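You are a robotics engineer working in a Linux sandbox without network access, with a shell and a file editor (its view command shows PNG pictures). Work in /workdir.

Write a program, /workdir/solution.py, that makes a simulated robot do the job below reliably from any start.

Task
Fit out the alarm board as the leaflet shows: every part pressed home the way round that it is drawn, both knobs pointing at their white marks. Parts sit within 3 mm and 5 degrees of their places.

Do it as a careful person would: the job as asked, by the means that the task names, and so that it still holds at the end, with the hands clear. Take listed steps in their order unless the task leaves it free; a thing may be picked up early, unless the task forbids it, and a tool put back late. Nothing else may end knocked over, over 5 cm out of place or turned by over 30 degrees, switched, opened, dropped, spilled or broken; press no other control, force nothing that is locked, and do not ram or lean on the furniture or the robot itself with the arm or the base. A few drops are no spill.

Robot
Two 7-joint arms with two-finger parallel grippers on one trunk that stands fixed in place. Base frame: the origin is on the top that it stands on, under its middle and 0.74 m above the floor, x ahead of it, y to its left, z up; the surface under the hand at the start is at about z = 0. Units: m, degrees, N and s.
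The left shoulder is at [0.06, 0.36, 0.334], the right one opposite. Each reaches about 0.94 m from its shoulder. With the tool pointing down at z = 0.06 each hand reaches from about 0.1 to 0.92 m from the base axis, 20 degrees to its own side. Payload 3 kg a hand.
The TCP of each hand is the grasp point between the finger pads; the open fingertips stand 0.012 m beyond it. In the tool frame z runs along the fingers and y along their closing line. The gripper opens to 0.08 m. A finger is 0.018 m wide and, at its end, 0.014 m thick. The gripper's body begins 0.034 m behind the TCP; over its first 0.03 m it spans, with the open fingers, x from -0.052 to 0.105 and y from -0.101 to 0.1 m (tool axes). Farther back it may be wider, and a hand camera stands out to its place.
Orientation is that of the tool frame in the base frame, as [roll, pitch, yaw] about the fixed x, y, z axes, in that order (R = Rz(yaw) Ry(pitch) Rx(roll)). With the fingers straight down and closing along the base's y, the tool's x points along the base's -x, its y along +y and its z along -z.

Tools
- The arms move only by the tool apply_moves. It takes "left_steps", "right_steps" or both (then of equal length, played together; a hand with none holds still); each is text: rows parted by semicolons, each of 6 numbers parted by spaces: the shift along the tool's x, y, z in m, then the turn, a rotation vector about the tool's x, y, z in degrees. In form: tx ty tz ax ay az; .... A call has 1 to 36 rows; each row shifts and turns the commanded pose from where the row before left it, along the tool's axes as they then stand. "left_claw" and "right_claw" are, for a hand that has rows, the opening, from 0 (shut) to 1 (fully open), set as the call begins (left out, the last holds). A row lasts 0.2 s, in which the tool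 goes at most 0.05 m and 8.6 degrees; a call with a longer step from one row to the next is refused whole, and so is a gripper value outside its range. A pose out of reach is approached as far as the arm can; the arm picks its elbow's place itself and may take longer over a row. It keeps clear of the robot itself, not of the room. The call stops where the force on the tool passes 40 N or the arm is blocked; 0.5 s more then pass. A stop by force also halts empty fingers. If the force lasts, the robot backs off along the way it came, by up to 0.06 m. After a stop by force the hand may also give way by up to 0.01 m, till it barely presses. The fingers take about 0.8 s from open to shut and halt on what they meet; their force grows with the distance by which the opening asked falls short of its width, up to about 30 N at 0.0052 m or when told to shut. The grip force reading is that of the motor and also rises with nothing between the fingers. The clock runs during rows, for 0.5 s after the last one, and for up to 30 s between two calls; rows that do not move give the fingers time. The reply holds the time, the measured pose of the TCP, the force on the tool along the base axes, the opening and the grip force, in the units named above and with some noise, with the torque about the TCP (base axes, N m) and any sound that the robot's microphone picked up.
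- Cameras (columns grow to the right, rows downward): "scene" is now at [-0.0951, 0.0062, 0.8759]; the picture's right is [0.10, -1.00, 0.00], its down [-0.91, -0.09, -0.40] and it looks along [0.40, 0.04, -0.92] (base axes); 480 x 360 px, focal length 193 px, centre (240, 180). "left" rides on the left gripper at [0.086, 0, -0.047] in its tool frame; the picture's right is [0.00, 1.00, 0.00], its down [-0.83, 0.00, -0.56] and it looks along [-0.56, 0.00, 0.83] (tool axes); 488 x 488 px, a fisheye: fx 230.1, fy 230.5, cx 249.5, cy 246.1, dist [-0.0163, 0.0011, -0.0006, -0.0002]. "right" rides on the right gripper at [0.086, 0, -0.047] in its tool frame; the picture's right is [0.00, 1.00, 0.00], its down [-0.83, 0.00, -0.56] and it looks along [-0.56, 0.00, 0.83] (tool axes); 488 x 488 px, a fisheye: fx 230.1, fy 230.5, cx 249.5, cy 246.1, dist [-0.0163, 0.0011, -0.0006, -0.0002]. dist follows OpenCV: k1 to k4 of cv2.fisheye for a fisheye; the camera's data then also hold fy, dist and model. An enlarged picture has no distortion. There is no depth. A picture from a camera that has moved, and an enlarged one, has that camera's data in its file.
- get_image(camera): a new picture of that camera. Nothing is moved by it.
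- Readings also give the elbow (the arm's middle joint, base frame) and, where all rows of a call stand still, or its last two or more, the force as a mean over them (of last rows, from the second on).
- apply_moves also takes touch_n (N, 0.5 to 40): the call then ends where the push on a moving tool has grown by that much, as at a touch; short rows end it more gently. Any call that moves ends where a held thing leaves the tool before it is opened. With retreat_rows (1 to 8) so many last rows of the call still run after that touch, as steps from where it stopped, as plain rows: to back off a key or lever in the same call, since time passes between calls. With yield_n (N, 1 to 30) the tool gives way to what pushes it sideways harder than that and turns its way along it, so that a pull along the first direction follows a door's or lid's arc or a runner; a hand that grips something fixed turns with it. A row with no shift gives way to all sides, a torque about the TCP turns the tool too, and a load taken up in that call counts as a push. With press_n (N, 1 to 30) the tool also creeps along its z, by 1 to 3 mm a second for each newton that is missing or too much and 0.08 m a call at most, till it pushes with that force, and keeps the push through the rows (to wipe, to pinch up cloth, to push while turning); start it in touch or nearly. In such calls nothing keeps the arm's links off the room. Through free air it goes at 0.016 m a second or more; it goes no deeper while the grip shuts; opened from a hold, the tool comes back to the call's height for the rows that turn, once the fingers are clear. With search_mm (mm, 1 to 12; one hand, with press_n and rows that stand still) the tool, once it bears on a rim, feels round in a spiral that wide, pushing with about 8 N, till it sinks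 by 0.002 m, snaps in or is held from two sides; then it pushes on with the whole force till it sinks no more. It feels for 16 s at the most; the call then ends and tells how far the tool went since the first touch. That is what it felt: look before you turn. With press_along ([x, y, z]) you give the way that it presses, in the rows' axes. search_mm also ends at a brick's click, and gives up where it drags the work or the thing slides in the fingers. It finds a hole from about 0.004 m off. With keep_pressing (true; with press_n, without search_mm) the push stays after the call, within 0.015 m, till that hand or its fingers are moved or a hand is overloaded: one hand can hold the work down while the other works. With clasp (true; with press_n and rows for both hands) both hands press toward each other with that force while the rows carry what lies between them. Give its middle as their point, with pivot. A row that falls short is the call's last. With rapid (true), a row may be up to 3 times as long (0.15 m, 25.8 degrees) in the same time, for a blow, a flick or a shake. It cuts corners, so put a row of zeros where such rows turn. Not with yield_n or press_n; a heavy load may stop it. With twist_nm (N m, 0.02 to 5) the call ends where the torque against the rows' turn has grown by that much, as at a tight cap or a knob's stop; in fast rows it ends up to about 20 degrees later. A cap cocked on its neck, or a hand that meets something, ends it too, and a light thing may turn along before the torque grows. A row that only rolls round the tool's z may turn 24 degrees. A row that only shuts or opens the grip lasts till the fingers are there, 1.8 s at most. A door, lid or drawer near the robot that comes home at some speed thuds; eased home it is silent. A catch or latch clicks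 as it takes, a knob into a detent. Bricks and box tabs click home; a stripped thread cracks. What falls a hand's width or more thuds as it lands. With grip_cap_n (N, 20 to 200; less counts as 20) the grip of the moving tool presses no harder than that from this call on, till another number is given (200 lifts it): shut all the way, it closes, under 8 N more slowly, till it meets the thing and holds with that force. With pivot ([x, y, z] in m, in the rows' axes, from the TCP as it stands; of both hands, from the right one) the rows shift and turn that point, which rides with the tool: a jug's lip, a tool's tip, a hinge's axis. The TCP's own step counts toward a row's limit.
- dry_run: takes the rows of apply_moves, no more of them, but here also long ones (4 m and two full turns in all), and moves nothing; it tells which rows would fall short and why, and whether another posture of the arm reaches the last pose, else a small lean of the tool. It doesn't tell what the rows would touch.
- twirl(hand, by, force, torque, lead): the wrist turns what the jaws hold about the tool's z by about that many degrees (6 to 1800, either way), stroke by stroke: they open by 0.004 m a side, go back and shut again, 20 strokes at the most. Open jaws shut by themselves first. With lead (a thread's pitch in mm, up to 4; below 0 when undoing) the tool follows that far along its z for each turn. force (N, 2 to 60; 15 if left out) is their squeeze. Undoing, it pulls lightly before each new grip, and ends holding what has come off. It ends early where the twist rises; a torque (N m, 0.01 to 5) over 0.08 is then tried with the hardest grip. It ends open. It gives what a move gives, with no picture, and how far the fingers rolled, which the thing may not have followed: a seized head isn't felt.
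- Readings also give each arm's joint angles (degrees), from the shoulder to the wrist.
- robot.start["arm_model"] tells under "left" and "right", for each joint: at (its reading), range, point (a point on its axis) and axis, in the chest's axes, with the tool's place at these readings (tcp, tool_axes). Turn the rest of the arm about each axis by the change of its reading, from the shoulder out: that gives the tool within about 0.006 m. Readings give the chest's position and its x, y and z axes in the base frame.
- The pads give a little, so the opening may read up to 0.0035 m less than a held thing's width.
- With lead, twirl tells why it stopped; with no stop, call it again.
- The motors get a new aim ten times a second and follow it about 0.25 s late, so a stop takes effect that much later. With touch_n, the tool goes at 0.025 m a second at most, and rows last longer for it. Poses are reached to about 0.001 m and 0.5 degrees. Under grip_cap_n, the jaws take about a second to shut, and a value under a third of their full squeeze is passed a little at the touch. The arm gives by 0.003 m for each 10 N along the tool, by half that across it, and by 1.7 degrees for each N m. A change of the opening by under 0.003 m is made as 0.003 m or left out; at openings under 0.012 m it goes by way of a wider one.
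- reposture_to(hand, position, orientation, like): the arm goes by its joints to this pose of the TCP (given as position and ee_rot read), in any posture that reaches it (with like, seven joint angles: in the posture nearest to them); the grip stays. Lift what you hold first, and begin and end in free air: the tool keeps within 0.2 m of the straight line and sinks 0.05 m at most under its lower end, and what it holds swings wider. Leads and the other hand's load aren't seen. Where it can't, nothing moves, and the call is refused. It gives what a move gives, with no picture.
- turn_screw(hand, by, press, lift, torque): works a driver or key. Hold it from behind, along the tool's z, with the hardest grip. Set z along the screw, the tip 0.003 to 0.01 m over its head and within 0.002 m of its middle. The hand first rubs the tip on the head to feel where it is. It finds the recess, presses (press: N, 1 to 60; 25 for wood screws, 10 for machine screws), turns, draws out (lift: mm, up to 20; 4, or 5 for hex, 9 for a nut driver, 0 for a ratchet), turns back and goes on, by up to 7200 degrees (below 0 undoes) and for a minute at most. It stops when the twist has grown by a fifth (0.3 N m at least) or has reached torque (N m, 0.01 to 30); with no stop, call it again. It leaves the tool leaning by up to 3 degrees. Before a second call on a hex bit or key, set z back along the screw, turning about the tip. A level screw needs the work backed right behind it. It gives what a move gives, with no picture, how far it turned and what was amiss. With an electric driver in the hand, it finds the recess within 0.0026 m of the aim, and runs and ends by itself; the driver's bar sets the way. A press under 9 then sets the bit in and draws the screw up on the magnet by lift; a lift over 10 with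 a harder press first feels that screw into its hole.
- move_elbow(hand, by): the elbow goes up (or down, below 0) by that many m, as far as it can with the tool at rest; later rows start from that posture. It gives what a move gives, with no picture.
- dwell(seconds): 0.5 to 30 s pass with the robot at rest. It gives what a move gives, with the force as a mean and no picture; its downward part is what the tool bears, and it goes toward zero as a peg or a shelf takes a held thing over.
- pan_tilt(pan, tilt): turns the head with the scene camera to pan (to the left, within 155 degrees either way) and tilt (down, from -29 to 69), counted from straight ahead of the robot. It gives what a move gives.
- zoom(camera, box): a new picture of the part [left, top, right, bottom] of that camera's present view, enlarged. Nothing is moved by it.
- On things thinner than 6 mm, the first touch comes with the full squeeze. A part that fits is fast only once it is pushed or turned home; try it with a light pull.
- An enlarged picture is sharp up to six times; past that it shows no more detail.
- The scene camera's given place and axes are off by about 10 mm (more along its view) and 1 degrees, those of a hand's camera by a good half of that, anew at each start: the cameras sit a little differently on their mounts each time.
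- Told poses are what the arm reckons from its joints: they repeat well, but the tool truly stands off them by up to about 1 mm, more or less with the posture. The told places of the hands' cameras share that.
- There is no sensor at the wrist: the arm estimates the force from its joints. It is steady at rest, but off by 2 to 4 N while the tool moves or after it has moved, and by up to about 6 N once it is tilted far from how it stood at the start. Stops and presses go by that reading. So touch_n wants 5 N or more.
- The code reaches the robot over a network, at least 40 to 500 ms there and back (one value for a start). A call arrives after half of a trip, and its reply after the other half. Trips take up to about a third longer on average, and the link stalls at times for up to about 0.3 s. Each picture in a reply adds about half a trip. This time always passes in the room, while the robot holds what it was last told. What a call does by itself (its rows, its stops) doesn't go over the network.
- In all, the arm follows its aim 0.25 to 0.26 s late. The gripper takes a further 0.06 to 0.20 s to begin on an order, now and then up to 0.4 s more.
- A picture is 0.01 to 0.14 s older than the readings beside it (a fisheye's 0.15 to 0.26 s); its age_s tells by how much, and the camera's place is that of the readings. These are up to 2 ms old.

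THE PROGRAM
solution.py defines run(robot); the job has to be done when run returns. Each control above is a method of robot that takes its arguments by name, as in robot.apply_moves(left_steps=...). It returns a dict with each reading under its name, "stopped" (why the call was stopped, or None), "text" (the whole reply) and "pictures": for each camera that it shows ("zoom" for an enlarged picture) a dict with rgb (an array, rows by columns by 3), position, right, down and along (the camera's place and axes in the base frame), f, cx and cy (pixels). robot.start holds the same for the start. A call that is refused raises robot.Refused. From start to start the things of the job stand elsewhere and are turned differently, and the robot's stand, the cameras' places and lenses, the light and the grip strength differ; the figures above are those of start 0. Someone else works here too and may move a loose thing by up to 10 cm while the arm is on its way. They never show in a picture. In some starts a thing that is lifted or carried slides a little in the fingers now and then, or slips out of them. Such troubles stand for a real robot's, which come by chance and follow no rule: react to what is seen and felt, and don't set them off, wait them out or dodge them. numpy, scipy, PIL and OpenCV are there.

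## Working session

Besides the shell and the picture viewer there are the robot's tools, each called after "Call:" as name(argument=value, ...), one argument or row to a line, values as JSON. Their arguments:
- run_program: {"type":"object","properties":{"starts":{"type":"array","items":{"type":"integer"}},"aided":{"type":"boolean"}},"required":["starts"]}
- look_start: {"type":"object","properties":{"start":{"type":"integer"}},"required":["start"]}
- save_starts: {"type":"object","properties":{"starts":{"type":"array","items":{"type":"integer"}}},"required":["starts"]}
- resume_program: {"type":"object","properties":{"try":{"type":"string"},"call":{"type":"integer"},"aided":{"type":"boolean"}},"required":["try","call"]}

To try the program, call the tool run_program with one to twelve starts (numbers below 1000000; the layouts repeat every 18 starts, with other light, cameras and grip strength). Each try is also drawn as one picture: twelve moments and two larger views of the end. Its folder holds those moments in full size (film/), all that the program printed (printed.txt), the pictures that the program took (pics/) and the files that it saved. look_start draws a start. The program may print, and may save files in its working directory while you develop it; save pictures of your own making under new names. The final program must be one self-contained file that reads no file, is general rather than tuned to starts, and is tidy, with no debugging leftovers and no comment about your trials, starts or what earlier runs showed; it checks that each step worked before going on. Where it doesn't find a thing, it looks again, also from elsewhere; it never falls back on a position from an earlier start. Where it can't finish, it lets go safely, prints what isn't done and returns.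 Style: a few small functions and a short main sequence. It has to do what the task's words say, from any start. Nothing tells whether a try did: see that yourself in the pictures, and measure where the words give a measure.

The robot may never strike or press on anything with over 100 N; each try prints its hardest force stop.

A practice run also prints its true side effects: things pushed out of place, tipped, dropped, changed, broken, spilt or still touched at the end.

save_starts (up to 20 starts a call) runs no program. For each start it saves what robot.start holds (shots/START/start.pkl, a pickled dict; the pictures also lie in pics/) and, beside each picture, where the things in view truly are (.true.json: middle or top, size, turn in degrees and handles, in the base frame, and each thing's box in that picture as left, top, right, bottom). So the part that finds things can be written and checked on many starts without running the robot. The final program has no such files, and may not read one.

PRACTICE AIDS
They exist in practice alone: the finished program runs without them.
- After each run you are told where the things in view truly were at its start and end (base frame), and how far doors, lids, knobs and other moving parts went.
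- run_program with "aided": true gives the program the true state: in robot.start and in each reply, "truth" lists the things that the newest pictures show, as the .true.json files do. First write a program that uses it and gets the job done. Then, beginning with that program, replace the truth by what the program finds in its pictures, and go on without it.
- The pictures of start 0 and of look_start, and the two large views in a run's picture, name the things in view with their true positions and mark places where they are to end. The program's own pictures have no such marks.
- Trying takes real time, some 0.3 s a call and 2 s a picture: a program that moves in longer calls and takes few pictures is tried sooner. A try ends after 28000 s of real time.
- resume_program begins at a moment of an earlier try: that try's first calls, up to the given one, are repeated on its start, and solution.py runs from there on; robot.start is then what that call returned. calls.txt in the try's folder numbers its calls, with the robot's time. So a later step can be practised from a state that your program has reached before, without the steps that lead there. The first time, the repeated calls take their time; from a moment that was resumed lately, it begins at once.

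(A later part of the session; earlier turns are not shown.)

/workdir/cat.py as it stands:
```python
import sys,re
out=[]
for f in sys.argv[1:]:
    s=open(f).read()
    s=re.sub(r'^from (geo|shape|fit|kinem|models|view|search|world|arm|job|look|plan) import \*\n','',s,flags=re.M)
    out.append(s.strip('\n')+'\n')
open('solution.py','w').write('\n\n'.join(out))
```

```bash
cd /workdir && cat build.sh && ./build.sh && python3 -m py_compile solution.py && wc solution.py && sed -n 1,60p solution.py && grep -n -i -E "debug|trial|start [0-9]|truth|open\(|pickle|imwrite|\.save\(|TODO" solution.py
```

```text
#!/bin/bash
# ./build.sh [debug.py]
cd /workdir && python3 cat.py src/{geo,shape,models,view,fit,search,kinem,world,arm,look,plan,job}.py "$@" && python3 -c "import solution" && wc -l solution.py
1879 solution.py
 1879 12832 98320 solution.py
"""Fits out the alarm board as its leaflet shows.

Every thing of the job is modelled as a few coloured solids, found in the pictures by its colours and measured by its
edges. The board serves to calibrate the cameras. Then the parts are taken in the leaflet's order: each is looked at
closely, gripped, stood upright first if it has fallen over, lined up over its socket by the hand's camera, pressed till
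it snaps in, and looked at again. Arms move by routes that are checked against a height map of the table.

Poses are 4 x 4 frames. Lengths are in metres and angles in degrees, unless noted.
"""
import contextlib
import itertools

import cv2
import numpy as np
from scipy import ndimage
from scipy.optimize import least_squares
from scipy.spatial import ConvexHull
from scipy.spatial.transform import Rotation

MM = 0.001
UP = np.array([0.0, 0.0, 1.0])


# ---------------------------------------------------------------- frames

def shift(x=0.0, y=0.0, z=0.0):
    T = np.eye(4)
    T[:3, 3] = x, y, z
    return T


def frame(rotation, position=(0, 0, 0)):
    T = shift(*position)
    T[:3, :3] = rotation
    return T


def twist(v):
    """The frame that is shifted by v[:3] and turned by the rotation vector v[3:6]."""
    return frame(cv2.Rodrigues(np.array(v[3:6], float))[0], v[:3])


def turn(axis, degrees):
    return twist(np.r_[0, 0, 0, np.radians(degrees) * np.eye(3)["xyz".index(axis)]])


def inverse(T):
    return frame(T[:3, :3].T, -T[:3, :3].T @ T[:3, 3])


def apply(T, points):
    return np.asarray(points) @ T[:3, :3].T + T[:3, 3]


def rotvec(T):
    return Rotation.from_matrix(T[:3, :3]).as_rotvec()


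def angle(T):
    return np.degrees(np.linalg.norm(rotvec(T)))
```

```bash
cd /workdir && sed -n 60,560p solution.py
```

```text
    return np.degrees(np.linalg.norm(rotvec(T)))


def distance(A, B):
    return np.linalg.norm(A[:3, 3] - B[:3, 3])


def unit(v):
    return v / np.maximum(np.linalg.norm(v, axis=-1, keepdims=True), 1e-12)


def chain(*choices):
    """Every product of one (frame, cost) pair from each list: the frames, and the sums of their costs."""
    frames, costs = np.eye(4)[None], np.zeros(1)
    for pairs in choices:
        more, extra = map(np.array, zip(*pairs))
        frames, costs = (frames[:, None] @ more).reshape(-1, 4, 4), (costs[:, None] + extra).ravel()
    return frames, costs


def batches(rows):
    """The rows in portions that take little memory to work on."""
    return np.array_split(rows, len(rows) // 300 + 1)


def lowest(pose, points):
    """The height of the lowest of the points of a thing in that pose."""
    return apply(pose, points)[:, 2].min()


def slant(tools):
    """How far tools lean from pointing straight down, in degrees."""
    return np.degrees(np.arccos(np.clip(-tools[..., 2, 2], -1, 1)))


def level(T):
    """The frame put flat on the table."""
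    return shift(*T[:2, 3]) @ turn("z", np.degrees(np.arctan2(T[1, 0], T[0, 0])))


def metric(spread):
    """Three lengths in mm and three angles in degrees, as metres and radians."""
    return np.array(spread) * np.repeat([MM, np.pi / 180], 3)


DOWN = turn("y", 180)


# ---------------------------------------------------------------- shapes

# The hue of each vivid colour and its spread, in degrees, and the span of warmth of each pale tint.
HUES = {"red": (-28, 14), "rust": (-17, 14), "orange": (0, 12), "yellow": (16, 11), "lime": (40, 14),
        "green": (92, 18), "board": (108, 18), "blue": (190, 22)}
TINTS = {"table": (-0.07, 0.06), "grey": (0.06, 0.18), "beige": (0.18, 0.45)}
COLOURS = ["black", "pale", *TINTS, *HUES, "cloth"]


def box(colour, length, width, low, high, x=0.0, y=0.0, bevel=0.0):
    """A box with bevelled edges, in mm."""
    half = np.array([length, width, high - low]) / 2
    corners = [np.array(signs) * (half - bevel * (1 - np.eye(3)[k]))
               for signs in itertools.product((-1, 1), repeat=3) for k in range(3 if bevel else 1)]
    return colour, (np.array(corners) + [x, y, (low + high) / 2]) * MM


def hull(*solids):
    return solids[0][0], np.concatenate([points for _, points in solids])


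def lathe(colour, profile, x=0.0, y=0.0, sides=24):
    """A round body from (radius, height) pairs, in mm."""
    around = np.arange(sides) * 2 * np.pi / sides
    return colour, np.array([[x + r * np.cos(a), y + r * np.sin(a), z] for r, z in profile for a in around]) * MM


def walls(colour, length, width, low, high, x=0.0, y=0.0, thick=2.5, chamfer=0.7):
    """Four walls around an opening that is chamfered at the top, in mm."""
    section = [(0, low), (thick, low), (thick, high - chamfer), (thick - chamfer, high), (0, high)]
    corners = [(1, 1), (-1, 1), (-1, -1), (1, -1)]
    rings = [[[x + a * (length / 2 - inset), y + b * (width / 2 - inset), z] for inset, z in section]
             for a, b in corners]
    return [(colour, np.array(rings[k] + rings[k - 1]) * MM) for k in range(4)]


class Shape:
    """A rigid thing made of coloured convex solids, the first few of which may have no clear edges."""

    def __init__(self, solids, step=0.8 * MM, rounded=0):
        self.solids, self.patterns = solids, {}
        self.colours = np.array([COLOURS.index(colour) for colour, _ in solids])
        self.corners = np.concatenate([points for _, points in solids])
        self.centre = (self.corners.min(0) + self.corners.max(0)) / 2
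        self.radius = np.linalg.norm(self.corners - self.centre, axis=1).max()
        self.planes, self.bounds, edges = [], [], []
        for number, (_, points) in enumerate(solids):
            faces = ConvexHull(points)
            self.planes.append(np.unique(faces.equations.round(7), axis=0))
            self.bounds.append((points.mean(0), np.linalg.norm(points - points.mean(0), axis=1).max()))
            for i, k in itertools.product(range(faces.nsimplex), range(3)):
                normals = faces.equations[[i, faces.neighbors[i, k]], :3]
                if number >= rounded and i < faces.neighbors[i, k] and normals[0] @ normals[1] < 0.9999:
                    a, b = points[np.delete(faces.simplices[i], k)]
                    count = max(1, int(np.linalg.norm(b - a) / step))
                    edges += [[a + (b - a) * (j + 0.5) / count, (b - a) / count, *normals] for j in range(count)]
        self.edges = np.array(edges)

    def cast(self, origin, rays):
        """How far along each ray the shape is met, and the colour there (-1 for a miss)."""
        depth, colour = np.full(len(rays), np.inf), np.full(len(rays), -1)
        directions = unit(rays)
        for planes, (middle, radius), own in zip(self.planes, self.bounds, self.colours):
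            offset = middle - origin
            near = np.flatnonzero(offset @ offset - (directions @ offset) ** 2 < radius ** 2)
            if len(near):
                slope = planes[:, :3] @ rays[near].T + 1e-12
                reach = -(planes[:, :3] @ origin + planes[:, 3])[:, None] / slope
                enter = np.where(slope < 0, reach, 0).max(0)
                hit = (enter < np.where(slope > 0, reach, np.inf).min(0)) & (enter < depth[near])
                depth[near[hit]], colour[near[hit]] = enter[hit], own
        return depth, colour

    def pattern(self, direction):
        """Points, colours and weights that tell the shape from a direction: for each colour, in it and around it."""
        if direction not in self.patterns:
            toward, step = unit(np.array(direction, float)), max(0.6 * MM, self.radius / 60)
            span = np.arange(-self.radius - 8 * step, self.radius + 8 * step, step)
            sideways = unit(np.cross(toward, [0.37, 0.84, 0.4]))
            rays = (span[:, None, None] * sideways + span[:, None] * np.cross(toward, sideways) - toward).reshape(-1, 3)
            depth, seen = self.cast(self.centre + toward, rays)
            points = self.centre + toward + rays * np.where(seen < 0, 1, depth)[:, None]
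            chosen, total = [(points[:6], [0] * 6, [0] * 6)], 1e-6
            for colour in np.unique(seen[seen >= 0]):
                inside = seen == colour
                away = ndimage.distance_transform_edt(~inside.reshape(len(span), -1)).ravel()
                beside = ~inside & (seen >= 0) & (away < 5.5)
                outside = (seen < 0) & (away < 9) & (COLOURS[colour] != "pale")
                around = [mask for mask in (beside, outside) if mask.sum() > 0.1 * inside.sum()]
                if inside.sum() > 5 and around:
                    weight = inside.sum() ** 0.6 * (0.5 if COLOURS[colour] == "pale" else 1)
                    total += weight
                    for sign, mask in ((1, inside), *((-1 / len(around), mask) for mask in around)):
                        count = int(96 * abs(sign))
                        index = np.flatnonzero(mask)[(np.arange(count) * 0.618034 % 1 * mask.sum()).astype(int)]
                        chosen.append((points[index], np.full(count, colour), np.full(count, sign * weight / count)))
            points, colours, weights = map(np.concatenate, zip(*chosen))
            self.patterns[direction] = points.astype(np.float32), colours, weights / total
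        return self.patterns[direction]


# ---------------------------------------------------------------- the things of the job, in mm

def plug(length, width):
    return hull(box("black", length - 1.6, width - 1.6, 0, 0), box("black", length, width, 0.8, 7))


def plate(colour, length, width, low=7.0, high=8.6):
    return hull(box(colour, length - 1.6, width, low, high), box(colour, length, width - 1.6, low, high))


def key_top(colour):
    return [hull(box(colour, 16, 16, 0, 11), box(colour, 14, 14, 12, 12)), box(colour, 6, 6, -0.05, 0)]


PLUGS = {"memory chip": (33, 11), "controller": (38, 13), "relay": (16, 11), "siren": (12, 12), "display": (44, 14),
         "smoke sensor": (24, 12), "motion sensor": (20, 9), "terminal block": (9, 16)}
BODIES = {
    "memory chip": [box("black", 37, 14, 7, 12, bevel=0.3), lathe("pale", [(2.7, 12), (2.7, 12.05)], -14, sides=12)],
    "controller": [plate("blue", 44.8, 18.8), *(box("black", 38, 2, 8.6, 16.2, 2, y) for y in (-8.3, 8.3)),
                   box("pale", 9.2, 9, 8.6, 13.15, -17.8, bevel=0.5), box("pale", 3.4, 5.9, 8.6, 10.7, 11, bevel=0.3),
                   lathe("black", [(5.35, 8.6), (5.35, 9.3)], sides=4)],
    "relay": [box("blue", 22, 17, 7, 24, bevel=0.4)],
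    "siren": [lathe("black", [(11.5, 7), (11.5, 22), (10.5, 23)])],
    "display": [plate("board", 80, 36), box("black", 70.8, 24.9, 8.6, 16.6, bevel=0.3),
                box("lime", 64, 15.1, 16.6, 16.7), box("pale", 40, 2.5, 8.6, 9.4, -18, 15.55)],
    "smoke sensor": [plate("blue", 33, 22), lathe("rust", [(10, 8.6), (10, 13.6)], -5),
                     lathe("pale", [(9.45, 13.6), (9.45, 17.5), (7.4, 23.6)], -5),
                     box("blue", 7, 7, 8.6, 13.6, 11.4, 3, 0.3)],
    "motion sensor": [plate("board", 33, 25), box("beige", 23, 23, 8.6, 13.6, -4, bevel=0.3),
                      lathe("beige", [(10.5, 13.6), (10.5, 18.6), (9.7, 22), (7.4, 25), (4, 27), (0.2, 27.7)], -4,
                            sides=20),
                      *(box("orange", 6, 6, 8.6, 13.6, 12, y, 0.3) for y in (-5, 5))],
    "terminal block": [box("green", 16, 22, 7, 24, bevel=0.5),
                       *(box("black", 0.1, 4.4, 12.1, 17.6, 8, y) for y in (-7, 0, 7)),
                       *(lathe("pale", [(2.5, 24), (2.5, 24.1)], 0, y, 10) for y in (-7, 0, 7))],
    "knob": [lathe("black", [(10, 0), (10, 14.8), (9.1, 16)]), box("pale", 2.1, 8.6, 16, 16.1, 0, 4.6),
             box("pale", 2, 0.4, 3, 14, 0, 10)],
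    "red key": key_top("red"), "yellow key": key_top("yellow"), "green key": key_top("green")}
SHAPES = {name: Shape(solids + ([plug(*PLUGS[name])] if name in PLUGS else [])) for name, solids in BODIES.items()}

# The places on the board in the leaflet's order: the part, and x, y, z of its foot. All parts face as the board does.
PLACES = [("memory chip", -12, -2, 15), ("controller", -68, -2, 15), ("relay", 33, -2, 15), ("siren", 74, -2, 15),
          ("display", -52, 44, 15), ("smoke sensor", 74, 46, 15), ("motion sensor", 24, 46, 15),
          ("terminal block", 86, -46, 15), ("knob", -78, -46, 21.5), ("knob", -40, -46, 21.5),
          ("red key", -6, -46, 19.5), ("yellow key", 24, -46, 19.5), ("green key", 54, -46, 19.5)]


def mount(name, x, y, low):
    """What a board or tray has for taking a part."""
    if name in PLUGS:
        return walls("black", PLUGS[name][0] + 5.4, PLUGS[name][1] + 5.4, low, low + 8, x, y)
    if name == "knob":
        return [box("pale", 12.4, 12.4, low, 21.5, x, y, 0.3), lathe("pale", [(3, 21.5), (3, 30.3)], x, y, 12),
                box("pale", 2, 6, low, low + 0.1, x, y + 14.5)]
    return [box(name.split()[0], 20.3, 20.3, low, low + 0.1, x, y), box("black", 13.1, 13.1, low, 19, x, y, 0.3),
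            box("pale", 5.8, 5.8, 19, 24.3, x, y, 0.2)]


def tray(colour, holders):
    return Shape([box(colour, 220, 280, 0, 5), *walls(colour, 220, 280, 5, 11.6, thick=3.8, chamfer=0),
                  *(solid for name, x, y in holders for solid in mount(name, x, y, 5))], 2 * MM)


def leaning(colour, width, height, x, y, thick=1.0):
    """A patch of the leaflet, which leans back from its lower edge."""
    return colour, apply(turn("x", 63), box(colour, width, height, -thick / 2, thick / 2, x, y)[1])


BOARD = Shape([box("pale", 212, 152, 0, 12.4, bevel=1.2), box("board", 202, 142, 12.4, 14),
               lathe("pale", [(2.5, 14), (2.5, 14.1)], -35, -2, 12),
               *(solid for name, x, y, _ in PLACES for solid in mount(name, x, y, 14))], 2 * MM, rounded=1)
TRAYS = [tray("beige", [("controller", 52, 0), ("display", 30, 70), ("memory chip", -30, 0), ("relay", -62, 70)]),
         tray("grey", [("smoke sensor", 25, 70), ("motion sensor", -55, 70), ("terminal block", 25, 0),
                       ("siren", -55, 0)])]
LEAFLET = Shape([*(leaning("pale", 420, 12, 0, y) for y in range(6, 300, 12)), leaning("board", 78, 48, -151, 216, 2),
                 leaning("board", 100, 62, -23, 50, 2), leaning("board", 94, 68, 128, 49, 2)], 20 * MM)
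# The room that the robot keeps around its two columns and its mast.
TRUNK = Shape([*(lathe("pale", [(98, 0), (98, 400)], 60, y, 36) for y in (-360, 360)),
               box("black", 180, 84, 0, 105, -25), box("black", 200, 56, 0, 900, -85)], 50 * MM)
FINGER = Shape([box("black", 18, 9.5, -5.3, 10.5, 0, 4.25),
                hull(box("pale", 18, 4, 11, 11, 0, 11), box("pale", 19, 6, -6, -6, 0, 12)),
                hull(box("pale", 19, 6, -6, -6, 0, 12), box("pale", 22, 19, -34, -20, 0, 17.5))])

# How many ways round a part looks and fits the same.
SYMMETRY = {"relay": 2, "siren": 4, "red key": 4, "yellow key": 4, "green key": 4}

# Where parts can be gripped: the closing directions (0 is across y), the width, x and z of the middle of the gripped
# faces, half of their height, and how far the fingers may stand along them from the middle.
ALONG, ACROSS, ROUND = (90, 270), (0, 180), range(0, 360, 15)
KEY_GRIPS = [(ALONG + ACROSS, 16, 0, 6, 5, 5)]
GRIPS = {
    "memory chip": [(ACROSS, 14, 0, 9.5, 2.5, 10), (ALONG, 37, 0, 9.5, 2, 0), (ALONG, 33, 0, 4, 3, 0)],
    "controller": [(ACROSS, 18.8, 0, 11.5, 4.5, 10), (ALONG, 44.8, 0, 7.8, 0.5, 0)],
    "relay": [(ACROSS, 17, 0, 16, 8, 4), (ALONG, 22, 0, 16, 8, 4)],
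    "siren": [(ROUND, 23, 0, 15, 7, 3)],
    "display": [(ACROSS, 36, 0, 7.8, 0.8, 24), (ACROSS, 24.9, 0, 13, 3.6, 20), (ALONG, 70.8, 0, 13, 2, 0)],
    "smoke sensor": [(ACROSS, 22, 0, 7.8, 0.8, 6), (ALONG, 33, 0, 7.8, 0.8, 0), (ROUND, 20, -5, 13, 1.5, 0)],
    "motion sensor": [(ACROSS, 25, 0, 7.8, 0.8, 6), (ALONG, 33, 0, 7.8, 0.8, 0), (ROUND, 21, -4, 17.5, 1.5, 0)],
    "terminal block": [(ACROSS, 22, 0, 16, 8, 4), (ALONG, 16, 0, 16, 8, 4)],
    "knob": [(ROUND, 20, 0, 8, 7, 3)], "red key": KEY_GRIPS, "yellow key": KEY_GRIPS, "green key": KEY_GRIPS}


# ---------------------------------------------------------------- pictures

TABLE_TINT = np.float32([0.86, 0.98, 1.04])


def soft(x):
    return 0.5 + 0.5 * np.tanh(x)


def broad(mask, radius):
    """What of a mask lies in or next to a disc of that radius which fits into it."""
    def depth(area):
        return cv2.distanceTransform(area.astype(np.uint8), cv2.DIST_L2, 5)
    return mask & (depth(depth(mask) < radius) < 1.45 * radius)


def chroma(image):
    """For each pixel: how vivid it is, its hue, and how warm its tint is against the table's."""
    red, green, blue = np.moveaxis(image, 2, 0) / (image.max(2) + 10)
    warm, lush = red - blue, 1.155 * (green - (red + blue) / 2)
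    return (soft((np.hypot(warm / 0.33, lush / 0.2) - 1) / 0.25), np.degrees(np.arctan2(lush, warm)),
            np.log((red / TABLE_TINT[0] + 0.02) / (blue / TABLE_TINT[2] + 0.02)))


def shade(light, scale):
    """For each pixel: its share of the light around it."""
    window = np.ones((int(0.045 * scale) | 1,) * 2, np.uint8)
    return light / (cv2.morphologyEx(cv2.GaussianBlur(light, (0, 0), 1.5 * MM * scale), cv2.MORPH_CLOSE, window) + 1)


def likenesses(image, scale):
    """How much each pixel resembles each of the COLOURS in turn, from 0 to 1."""
    (vivid, hue, warmth), light = chroma(image), shade(image.max(2), scale)
    pale = (1 - vivid) * soft((light / 0.58 - 1) / 0.2)
    cloth = broad(cv2.blur(vivid * (np.abs(hue) < 35), (3, 3)) > 0.4, 0.017 * scale)
    yield np.maximum(1 - vivid - pale, soft((1 - light / 0.3) / 0.2))
    yield pale
    for low, high in TINTS.values():
        yield pale * soft((warmth - low) / 0.02) * soft((high - warmth) / 0.02)
    for mean, spread in HUES.values():
        yield vivid * ~cloth * np.exp(-0.5 * (((hue - mean + 180) % 360 - 180) / spread) ** 2)
    yield cloth


def camera_pose(picture):
    axes = Rotation.from_matrix(np.array([picture[name] for name in ("right", "down", "along")]).T)
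    return frame(axes.as_matrix(), picture["position"])


class View:
    """A picture without distortion, with the place of its camera and how much each pixel resembles each colour."""

    def __init__(self, picture, depth, tool=np.eye(4), fingers=()):
        self.told = self.pose = camera_pose(picture)
        self.f, self.middle = picture["f"], np.array([picture["cx"], picture["cy"]]) - 0.5
        self.raw = cv2.GaussianBlur(picture["rgb"].astype(np.float32), (0, 0), 0.8)
        self.size = np.array(self.raw.shape[1::-1])
        self.scale, self.tool, self.fingers = self.f / depth, tool, list(fingers)

    def correct(self, correction):
        """Puts the camera where it truly sits on its mount."""
        self.pose = self.tool @ correction @ inverse(self.tool) @ self.told
        return self

    def colour_at(self, points):
        """The usual colour of those of the points that show."""
        pixels = self.pixels(points)
        colours = self.sample(pixels[None, self.shows(pixels)], self.raw)[0] + 1
        return np.median(colours / colours.mean(1, keepdims=True), 0)

    def balance(self, table_colour):
        """Takes out the colour cast, given how the table looks to this camera, and rates the colours."""
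        self.image = self.raw * (TABLE_TINT * table_colour.mean() / table_colour).astype(np.float32)
        layers = likenesses(self.image, self.scale)
        self.maps = np.array([cv2.convertScaleAbs(np.float32(layer), alpha=255) for layer in layers])
        self.levels = {}
        return self

    def discount(self, shape, pose, left=0.0, wholly=True):
        """Fades the colours that a known thing accounts for: all that lie on it, or just its own strong ones."""
        for (_, points), colour in zip(shape.solids, shape.colours):
            seen = apply(inverse(self.pose) @ pose, points)
            if seen[:, 2].min() > 5 * MM and (wholly or COLOURS[colour] not in ("pale", *TINTS)):
                corners = cv2.convexHull(self.project(seen).clip(-1e4, 1e4).round().astype(np.int32))
                mask = cv2.fillConvexPoly(np.zeros(self.size[::-1], np.uint8), corners, 1)
                where = np.nonzero(cv2.polylines(mask, [corners], True, 1, 3))
                rows = (slice(None) if wholly else colour, *where)
                self.maps[rows] = np.minimum(self.maps[rows], int(255 * left))
        self.levels = {}

    def project(self, points):
        return points[..., :2] / np.maximum(points[..., 2:], MM) * self.f + self.middle

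    def pixels(self, points):
        return self.project(apply(inverse(self.pose), points))

    def rays(self, pixels):
        return np.c_[(pixels - self.middle) / self.f, np.ones(len(pixels))]

    def shows(self, pixels, margin=0):
        return ((pixels > margin) & (pixels < self.size - 1 - margin)).all(-1)

    def sample(self, pixels, image):
        return cv2.remap(image, pixels.astype(np.float32), None, cv2.INTER_LINEAR, borderMode=cv2.BORDER_REPLICATE)

    def resembles(self, pixels, colours, blur=0.0):
        """How much pixels resemble colours, in the picture blurred by about that many metres."""
        level = 2 ** int(np.log2(max(1, blur * self.scale)))
        if level > 1 and level not in self.levels:
            small = (cv2.resize(layer, None, fx=1 / level, fy=1 / level, interpolation=cv2.INTER_AREA)
                     for layer in self.maps)
            self.levels[level] = np.array([cv2.GaussianBlur(layer, (0, 0), 0.8) for layer in small])
        maps = self.levels.get(level, self.maps)
        column, row = np.moveaxis(((pixels + 0.5) / level).clip(0, np.array(maps.shape[:0:-1]) - 1).astype(int), -1, 0)
        return maps[colours, row, column] / np.float32(255)


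# ---------------------------------------------------------------- fitting shapes to the edges in pictures

def cast(things, view, pixels):
    """Depth and colour at pixels, for (shape, pose) pairs."""
    rays = view.rays(pixels)
    cameras = [inverse(pose) @ view.pose for _, pose in things]
    hits = np.array([shape.cast(T[:3, 3], rays @ T[:3, :3].T) for (shape, _), T in zip(things, cameras)])
    depth, colour = hits[hits[:, 0].argmin(0), :, np.arange(len(rays))].T
    return depth, colour.astype(int)


def outline(shape, pose, view, others):
    """The edge points of a shape that show, with their pixels, normals, colours on each side and weights."""
    T = inverse(view.pose) @ pose
    points, normals = apply(T, shape.edges[:, 0]), shape.edges[:, 2:] @ T[:3, :3].T
    facing = (np.einsum("nkj,nj->nk", normals, points) < 0).sum(1)
    sharp = (normals[:, 0] * normals[:, 1]).sum(1)
    keep = np.flatnonzero(((facing == 1) | ((facing == 2) & (sharp < 0.8))) & view.shows(view.project(points), 6))
    pixels = view.project(points[keep])
    along = view.project(points[keep] + shape.edges[keep, 1] @ T[:3, :3].T) - pixels
    across = unit(along)[:, ::-1] * [1, -1]
    probes = np.r_[pixels - 1.5 * across, pixels + 1.5 * across, pixels]
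    depth, colour = cast([(shape, pose), *others, *view.fingers], view, probes)
    colour = colour.reshape(3, -1)[:2].T
    crease = colour[:, 0] == colour[:, 1]
    seen = (depth.reshape(3, -1)[2] > points[keep, 2] - 0.25 * MM) & ~(crease & (sharp[keep] > 0.75))
    weight = np.minimum(np.linalg.norm(along, axis=1) / 5, 1) * np.where(crease, 0.4, 1)
    return keep[seen], pixels[seen], across[seen], colour[seen], weight[seen]


def find_edges(view, pixels, across, colours, reach):
    """Along each normal, the offsets of the likeliest edges in the picture and how good they are."""
    steps = np.arange(-reach - 3, reach + 4)
    spots = pixels[:, None] + steps[None, :, None] * across[:, None]
    profile = sum(view.sample(spots + k * across[:, None, ::-1] * [1, -1], view.image) for k in (-2, 0, 2)) / 3
    slope = np.linalg.norm(profile[:, 4:-2] - profile[:, 2:-4], axis=2)
    contrast = np.linalg.norm(profile[:, 5:-1] - profile[:, 1:-5], axis=2) / (profile[:, 3:-3].max(2) + 25)
    quality = contrast ** 2 / (contrast ** 2 + 0.2 ** 2)
    colours = np.where(np.isin(colours, [COLOURS.index(tint) for tint in TINTS]), COLOURS.index("pale"), colours)
    for side, beside in zip(colours.T[..., None], (spots[:, :-6], spots[:, 6:])):
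        likeness = np.maximum(view.resembles(beside, side), 0.3 * view.resembles(beside, COLOURS.index("black")))
        quality *= np.where(side < 0, 1, 0.1 + 0.9 * likeness)
    before, here, after = slope[:, :-2], slope[:, 1:-1], slope[:, 2:]
    quality = quality[:, 1:-1] * ((here > before) & (here >= after))
    offset = steps[4:-4] + 0.5 * (after - before) / np.maximum(2 * here - before - after, 1e-6)
    best = np.argsort(-quality, axis=1)[:, :4]
    return np.take_along_axis(offset, best, 1).clip(-reach, reach), np.take_along_axis(quality, best, 1)


def nudge(shape, pose, steps):
    """The pose shifted and turned about the shape's middle, in its own axes, by each row of steps."""
    moves = np.tile(np.eye(4), (len(steps), 1, 1))
    moves[:, :3, :3] = Rotation.from_rotvec(steps[:, 3:]).as_matrix()
    moves[:, :3, 3] = shape.centre + steps[:, :3] - moves[:, :3, :3] @ shape.centre
    return pose @ moves


def edge_misses(shape, pose, view, others, blur):
    """What a view tells of a shape's pose, or None.

    For each edge point that shows: how it moves with the pose and where edges lie near it (both in units of the blur),
    how good these are, the point's weight, and whether it parts two colours.
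    """
    index, pixels, across, colours, weight = outline(shape, pose, view, others)
    if not len(index):
        return None
    T, points, width = inverse(view.pose) @ pose, shape.edges[index, 0], max(blur * MM * view.scale, 1.0)
    slope = np.c_[across * view.f, (across * (view.middle - pixels)).sum(1)] / apply(T, points)[:, 2:] @ T[:3, :3]
    slopes = np.c_[slope, np.cross(points - shape.centre, slope)]
    offsets, quality = find_edges(view, pixels, across, colours, int(2.5 * width) + 3)
    return slopes / width, offsets / width, quality, weight, colours[:, 0] != colours[:, 1]


def fit(shape, pose, views, spread, others=(), blurs=(1.5, 0.8, 0.4, 0.25), axes=np.eye(4)):
    """The pose nearby at which a shape lies on the edges in the pictures, and the share of its outline that is found.

    spread is how far the pose may be off, in mm and degrees along the axes; blurs are the mm that each round forgives.
    """
    stiffness = np.kron(np.eye(2), axes[:3, :3].T @ pose[:3, :3]) / metric(spread)[:, None]
    prior, moved = stiffness.T @ stiffness, np.zeros(6)
    for blur in blurs:
        rows = [row for row in (edge_misses(shape, pose, view, others, blur) for view in views) if row]
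        if not rows:
            return pose, 0.0
        (slopes, offsets, quality, weight, border), step = map(np.concatenate, zip(*rows)), np.zeros(6)
        for width in np.geomspace(1, 0.65, 8):
            miss = offsets - (slopes @ step)[:, None]
            likely = quality * np.exp(-0.5 * (miss / width) ** 2)
            share = likely / (likely.sum(1, keepdims=True) + 0.08) * weight[:, None] / (3 * width) ** 2
            step = step + np.linalg.solve((slopes.T * share.sum(1)) @ slopes + prior,
                                          slopes.T @ (share * miss).sum(1) - prior @ (moved + step))
        pose, moved = nudge(shape, pose, step[None])[0], moved + step
    near = (quality * np.exp(-0.5 * miss ** 2)).max(1)
    return pose, float(np.average(1.1 * near / (near + 0.1), weights=weight * border + 1e-9))


# ---------------------------------------------------------------- searching pictures for shapes by their colours

def match(shape, poses, views, blur=0.0, sparse=1):
    """How well the colours in the pictures agree with the shape at each pose, from 0 to 1."""
    total, trust = np.zeros(len(poses)), np.full(len(poses), 1e-3)
    for view in views:
        T = (inverse(view.pose) @ poses).astype(np.float32)
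        middles = T[:, :3, :3] @ shape.centre + T[:, :3, 3]
        inside = np.flatnonzero(view.shows(view.project(middles)))
        toward = np.rint(-3 * np.einsum("nij,ni->nj", T[inside, :3, :3], unit(middles[inside]))).astype(int)
        _, first, group = np.unique(toward @ [100, 10, 1], return_index=True, return_inverse=True)
        for k, direction in enumerate(toward[first]):
            points, colours, weights = (row[::sparse] for row in shape.pattern(tuple(direction)))
            for rows in batches(inside[group == k]):
                pixels = view.project(points @ T[rows, :3, :3].transpose(0, 2, 1) + T[rows, None, :3, 3])
                visible = view.shows(pixels)
                agreement = np.where(visible, view.resembles(pixels, colours, blur), 0.25) @ weights * sparse
                total[rows] += visible.mean(1) ** 6 * agreement
                trust[rows] += visible.mean(1) ** 6
    return total / trust


def evidence(shape, pose, views, others):
    """How much of the pictures a shape explains by its colours, less what speaks against it, against its own size."""
    total = 0.0
    for view in views:
        span = np.linspace(-1.2, 1.2, 70) * shape.radius * view.scale
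        pixels = view.pixels(apply(pose, shape.centre)) + np.stack(np.meshgrid(span, span), -1).reshape(-1, 2)
        pixels = pixels[view.shows(pixels)]
        depth, colour = cast([(shape, pose)], view, pixels)
        pixels, depth, colour = (row[colour >= 0] for row in (pixels, depth, colour))
        if len(pixels):
            seen = cast([*others, *view.fingers], view, pixels)[0] > depth - 3 * MM
            total += (view.resembles(pixels, colour) - 0.35)[seen].sum() / 70 ** 2 * 5
    return total / len(views)
```

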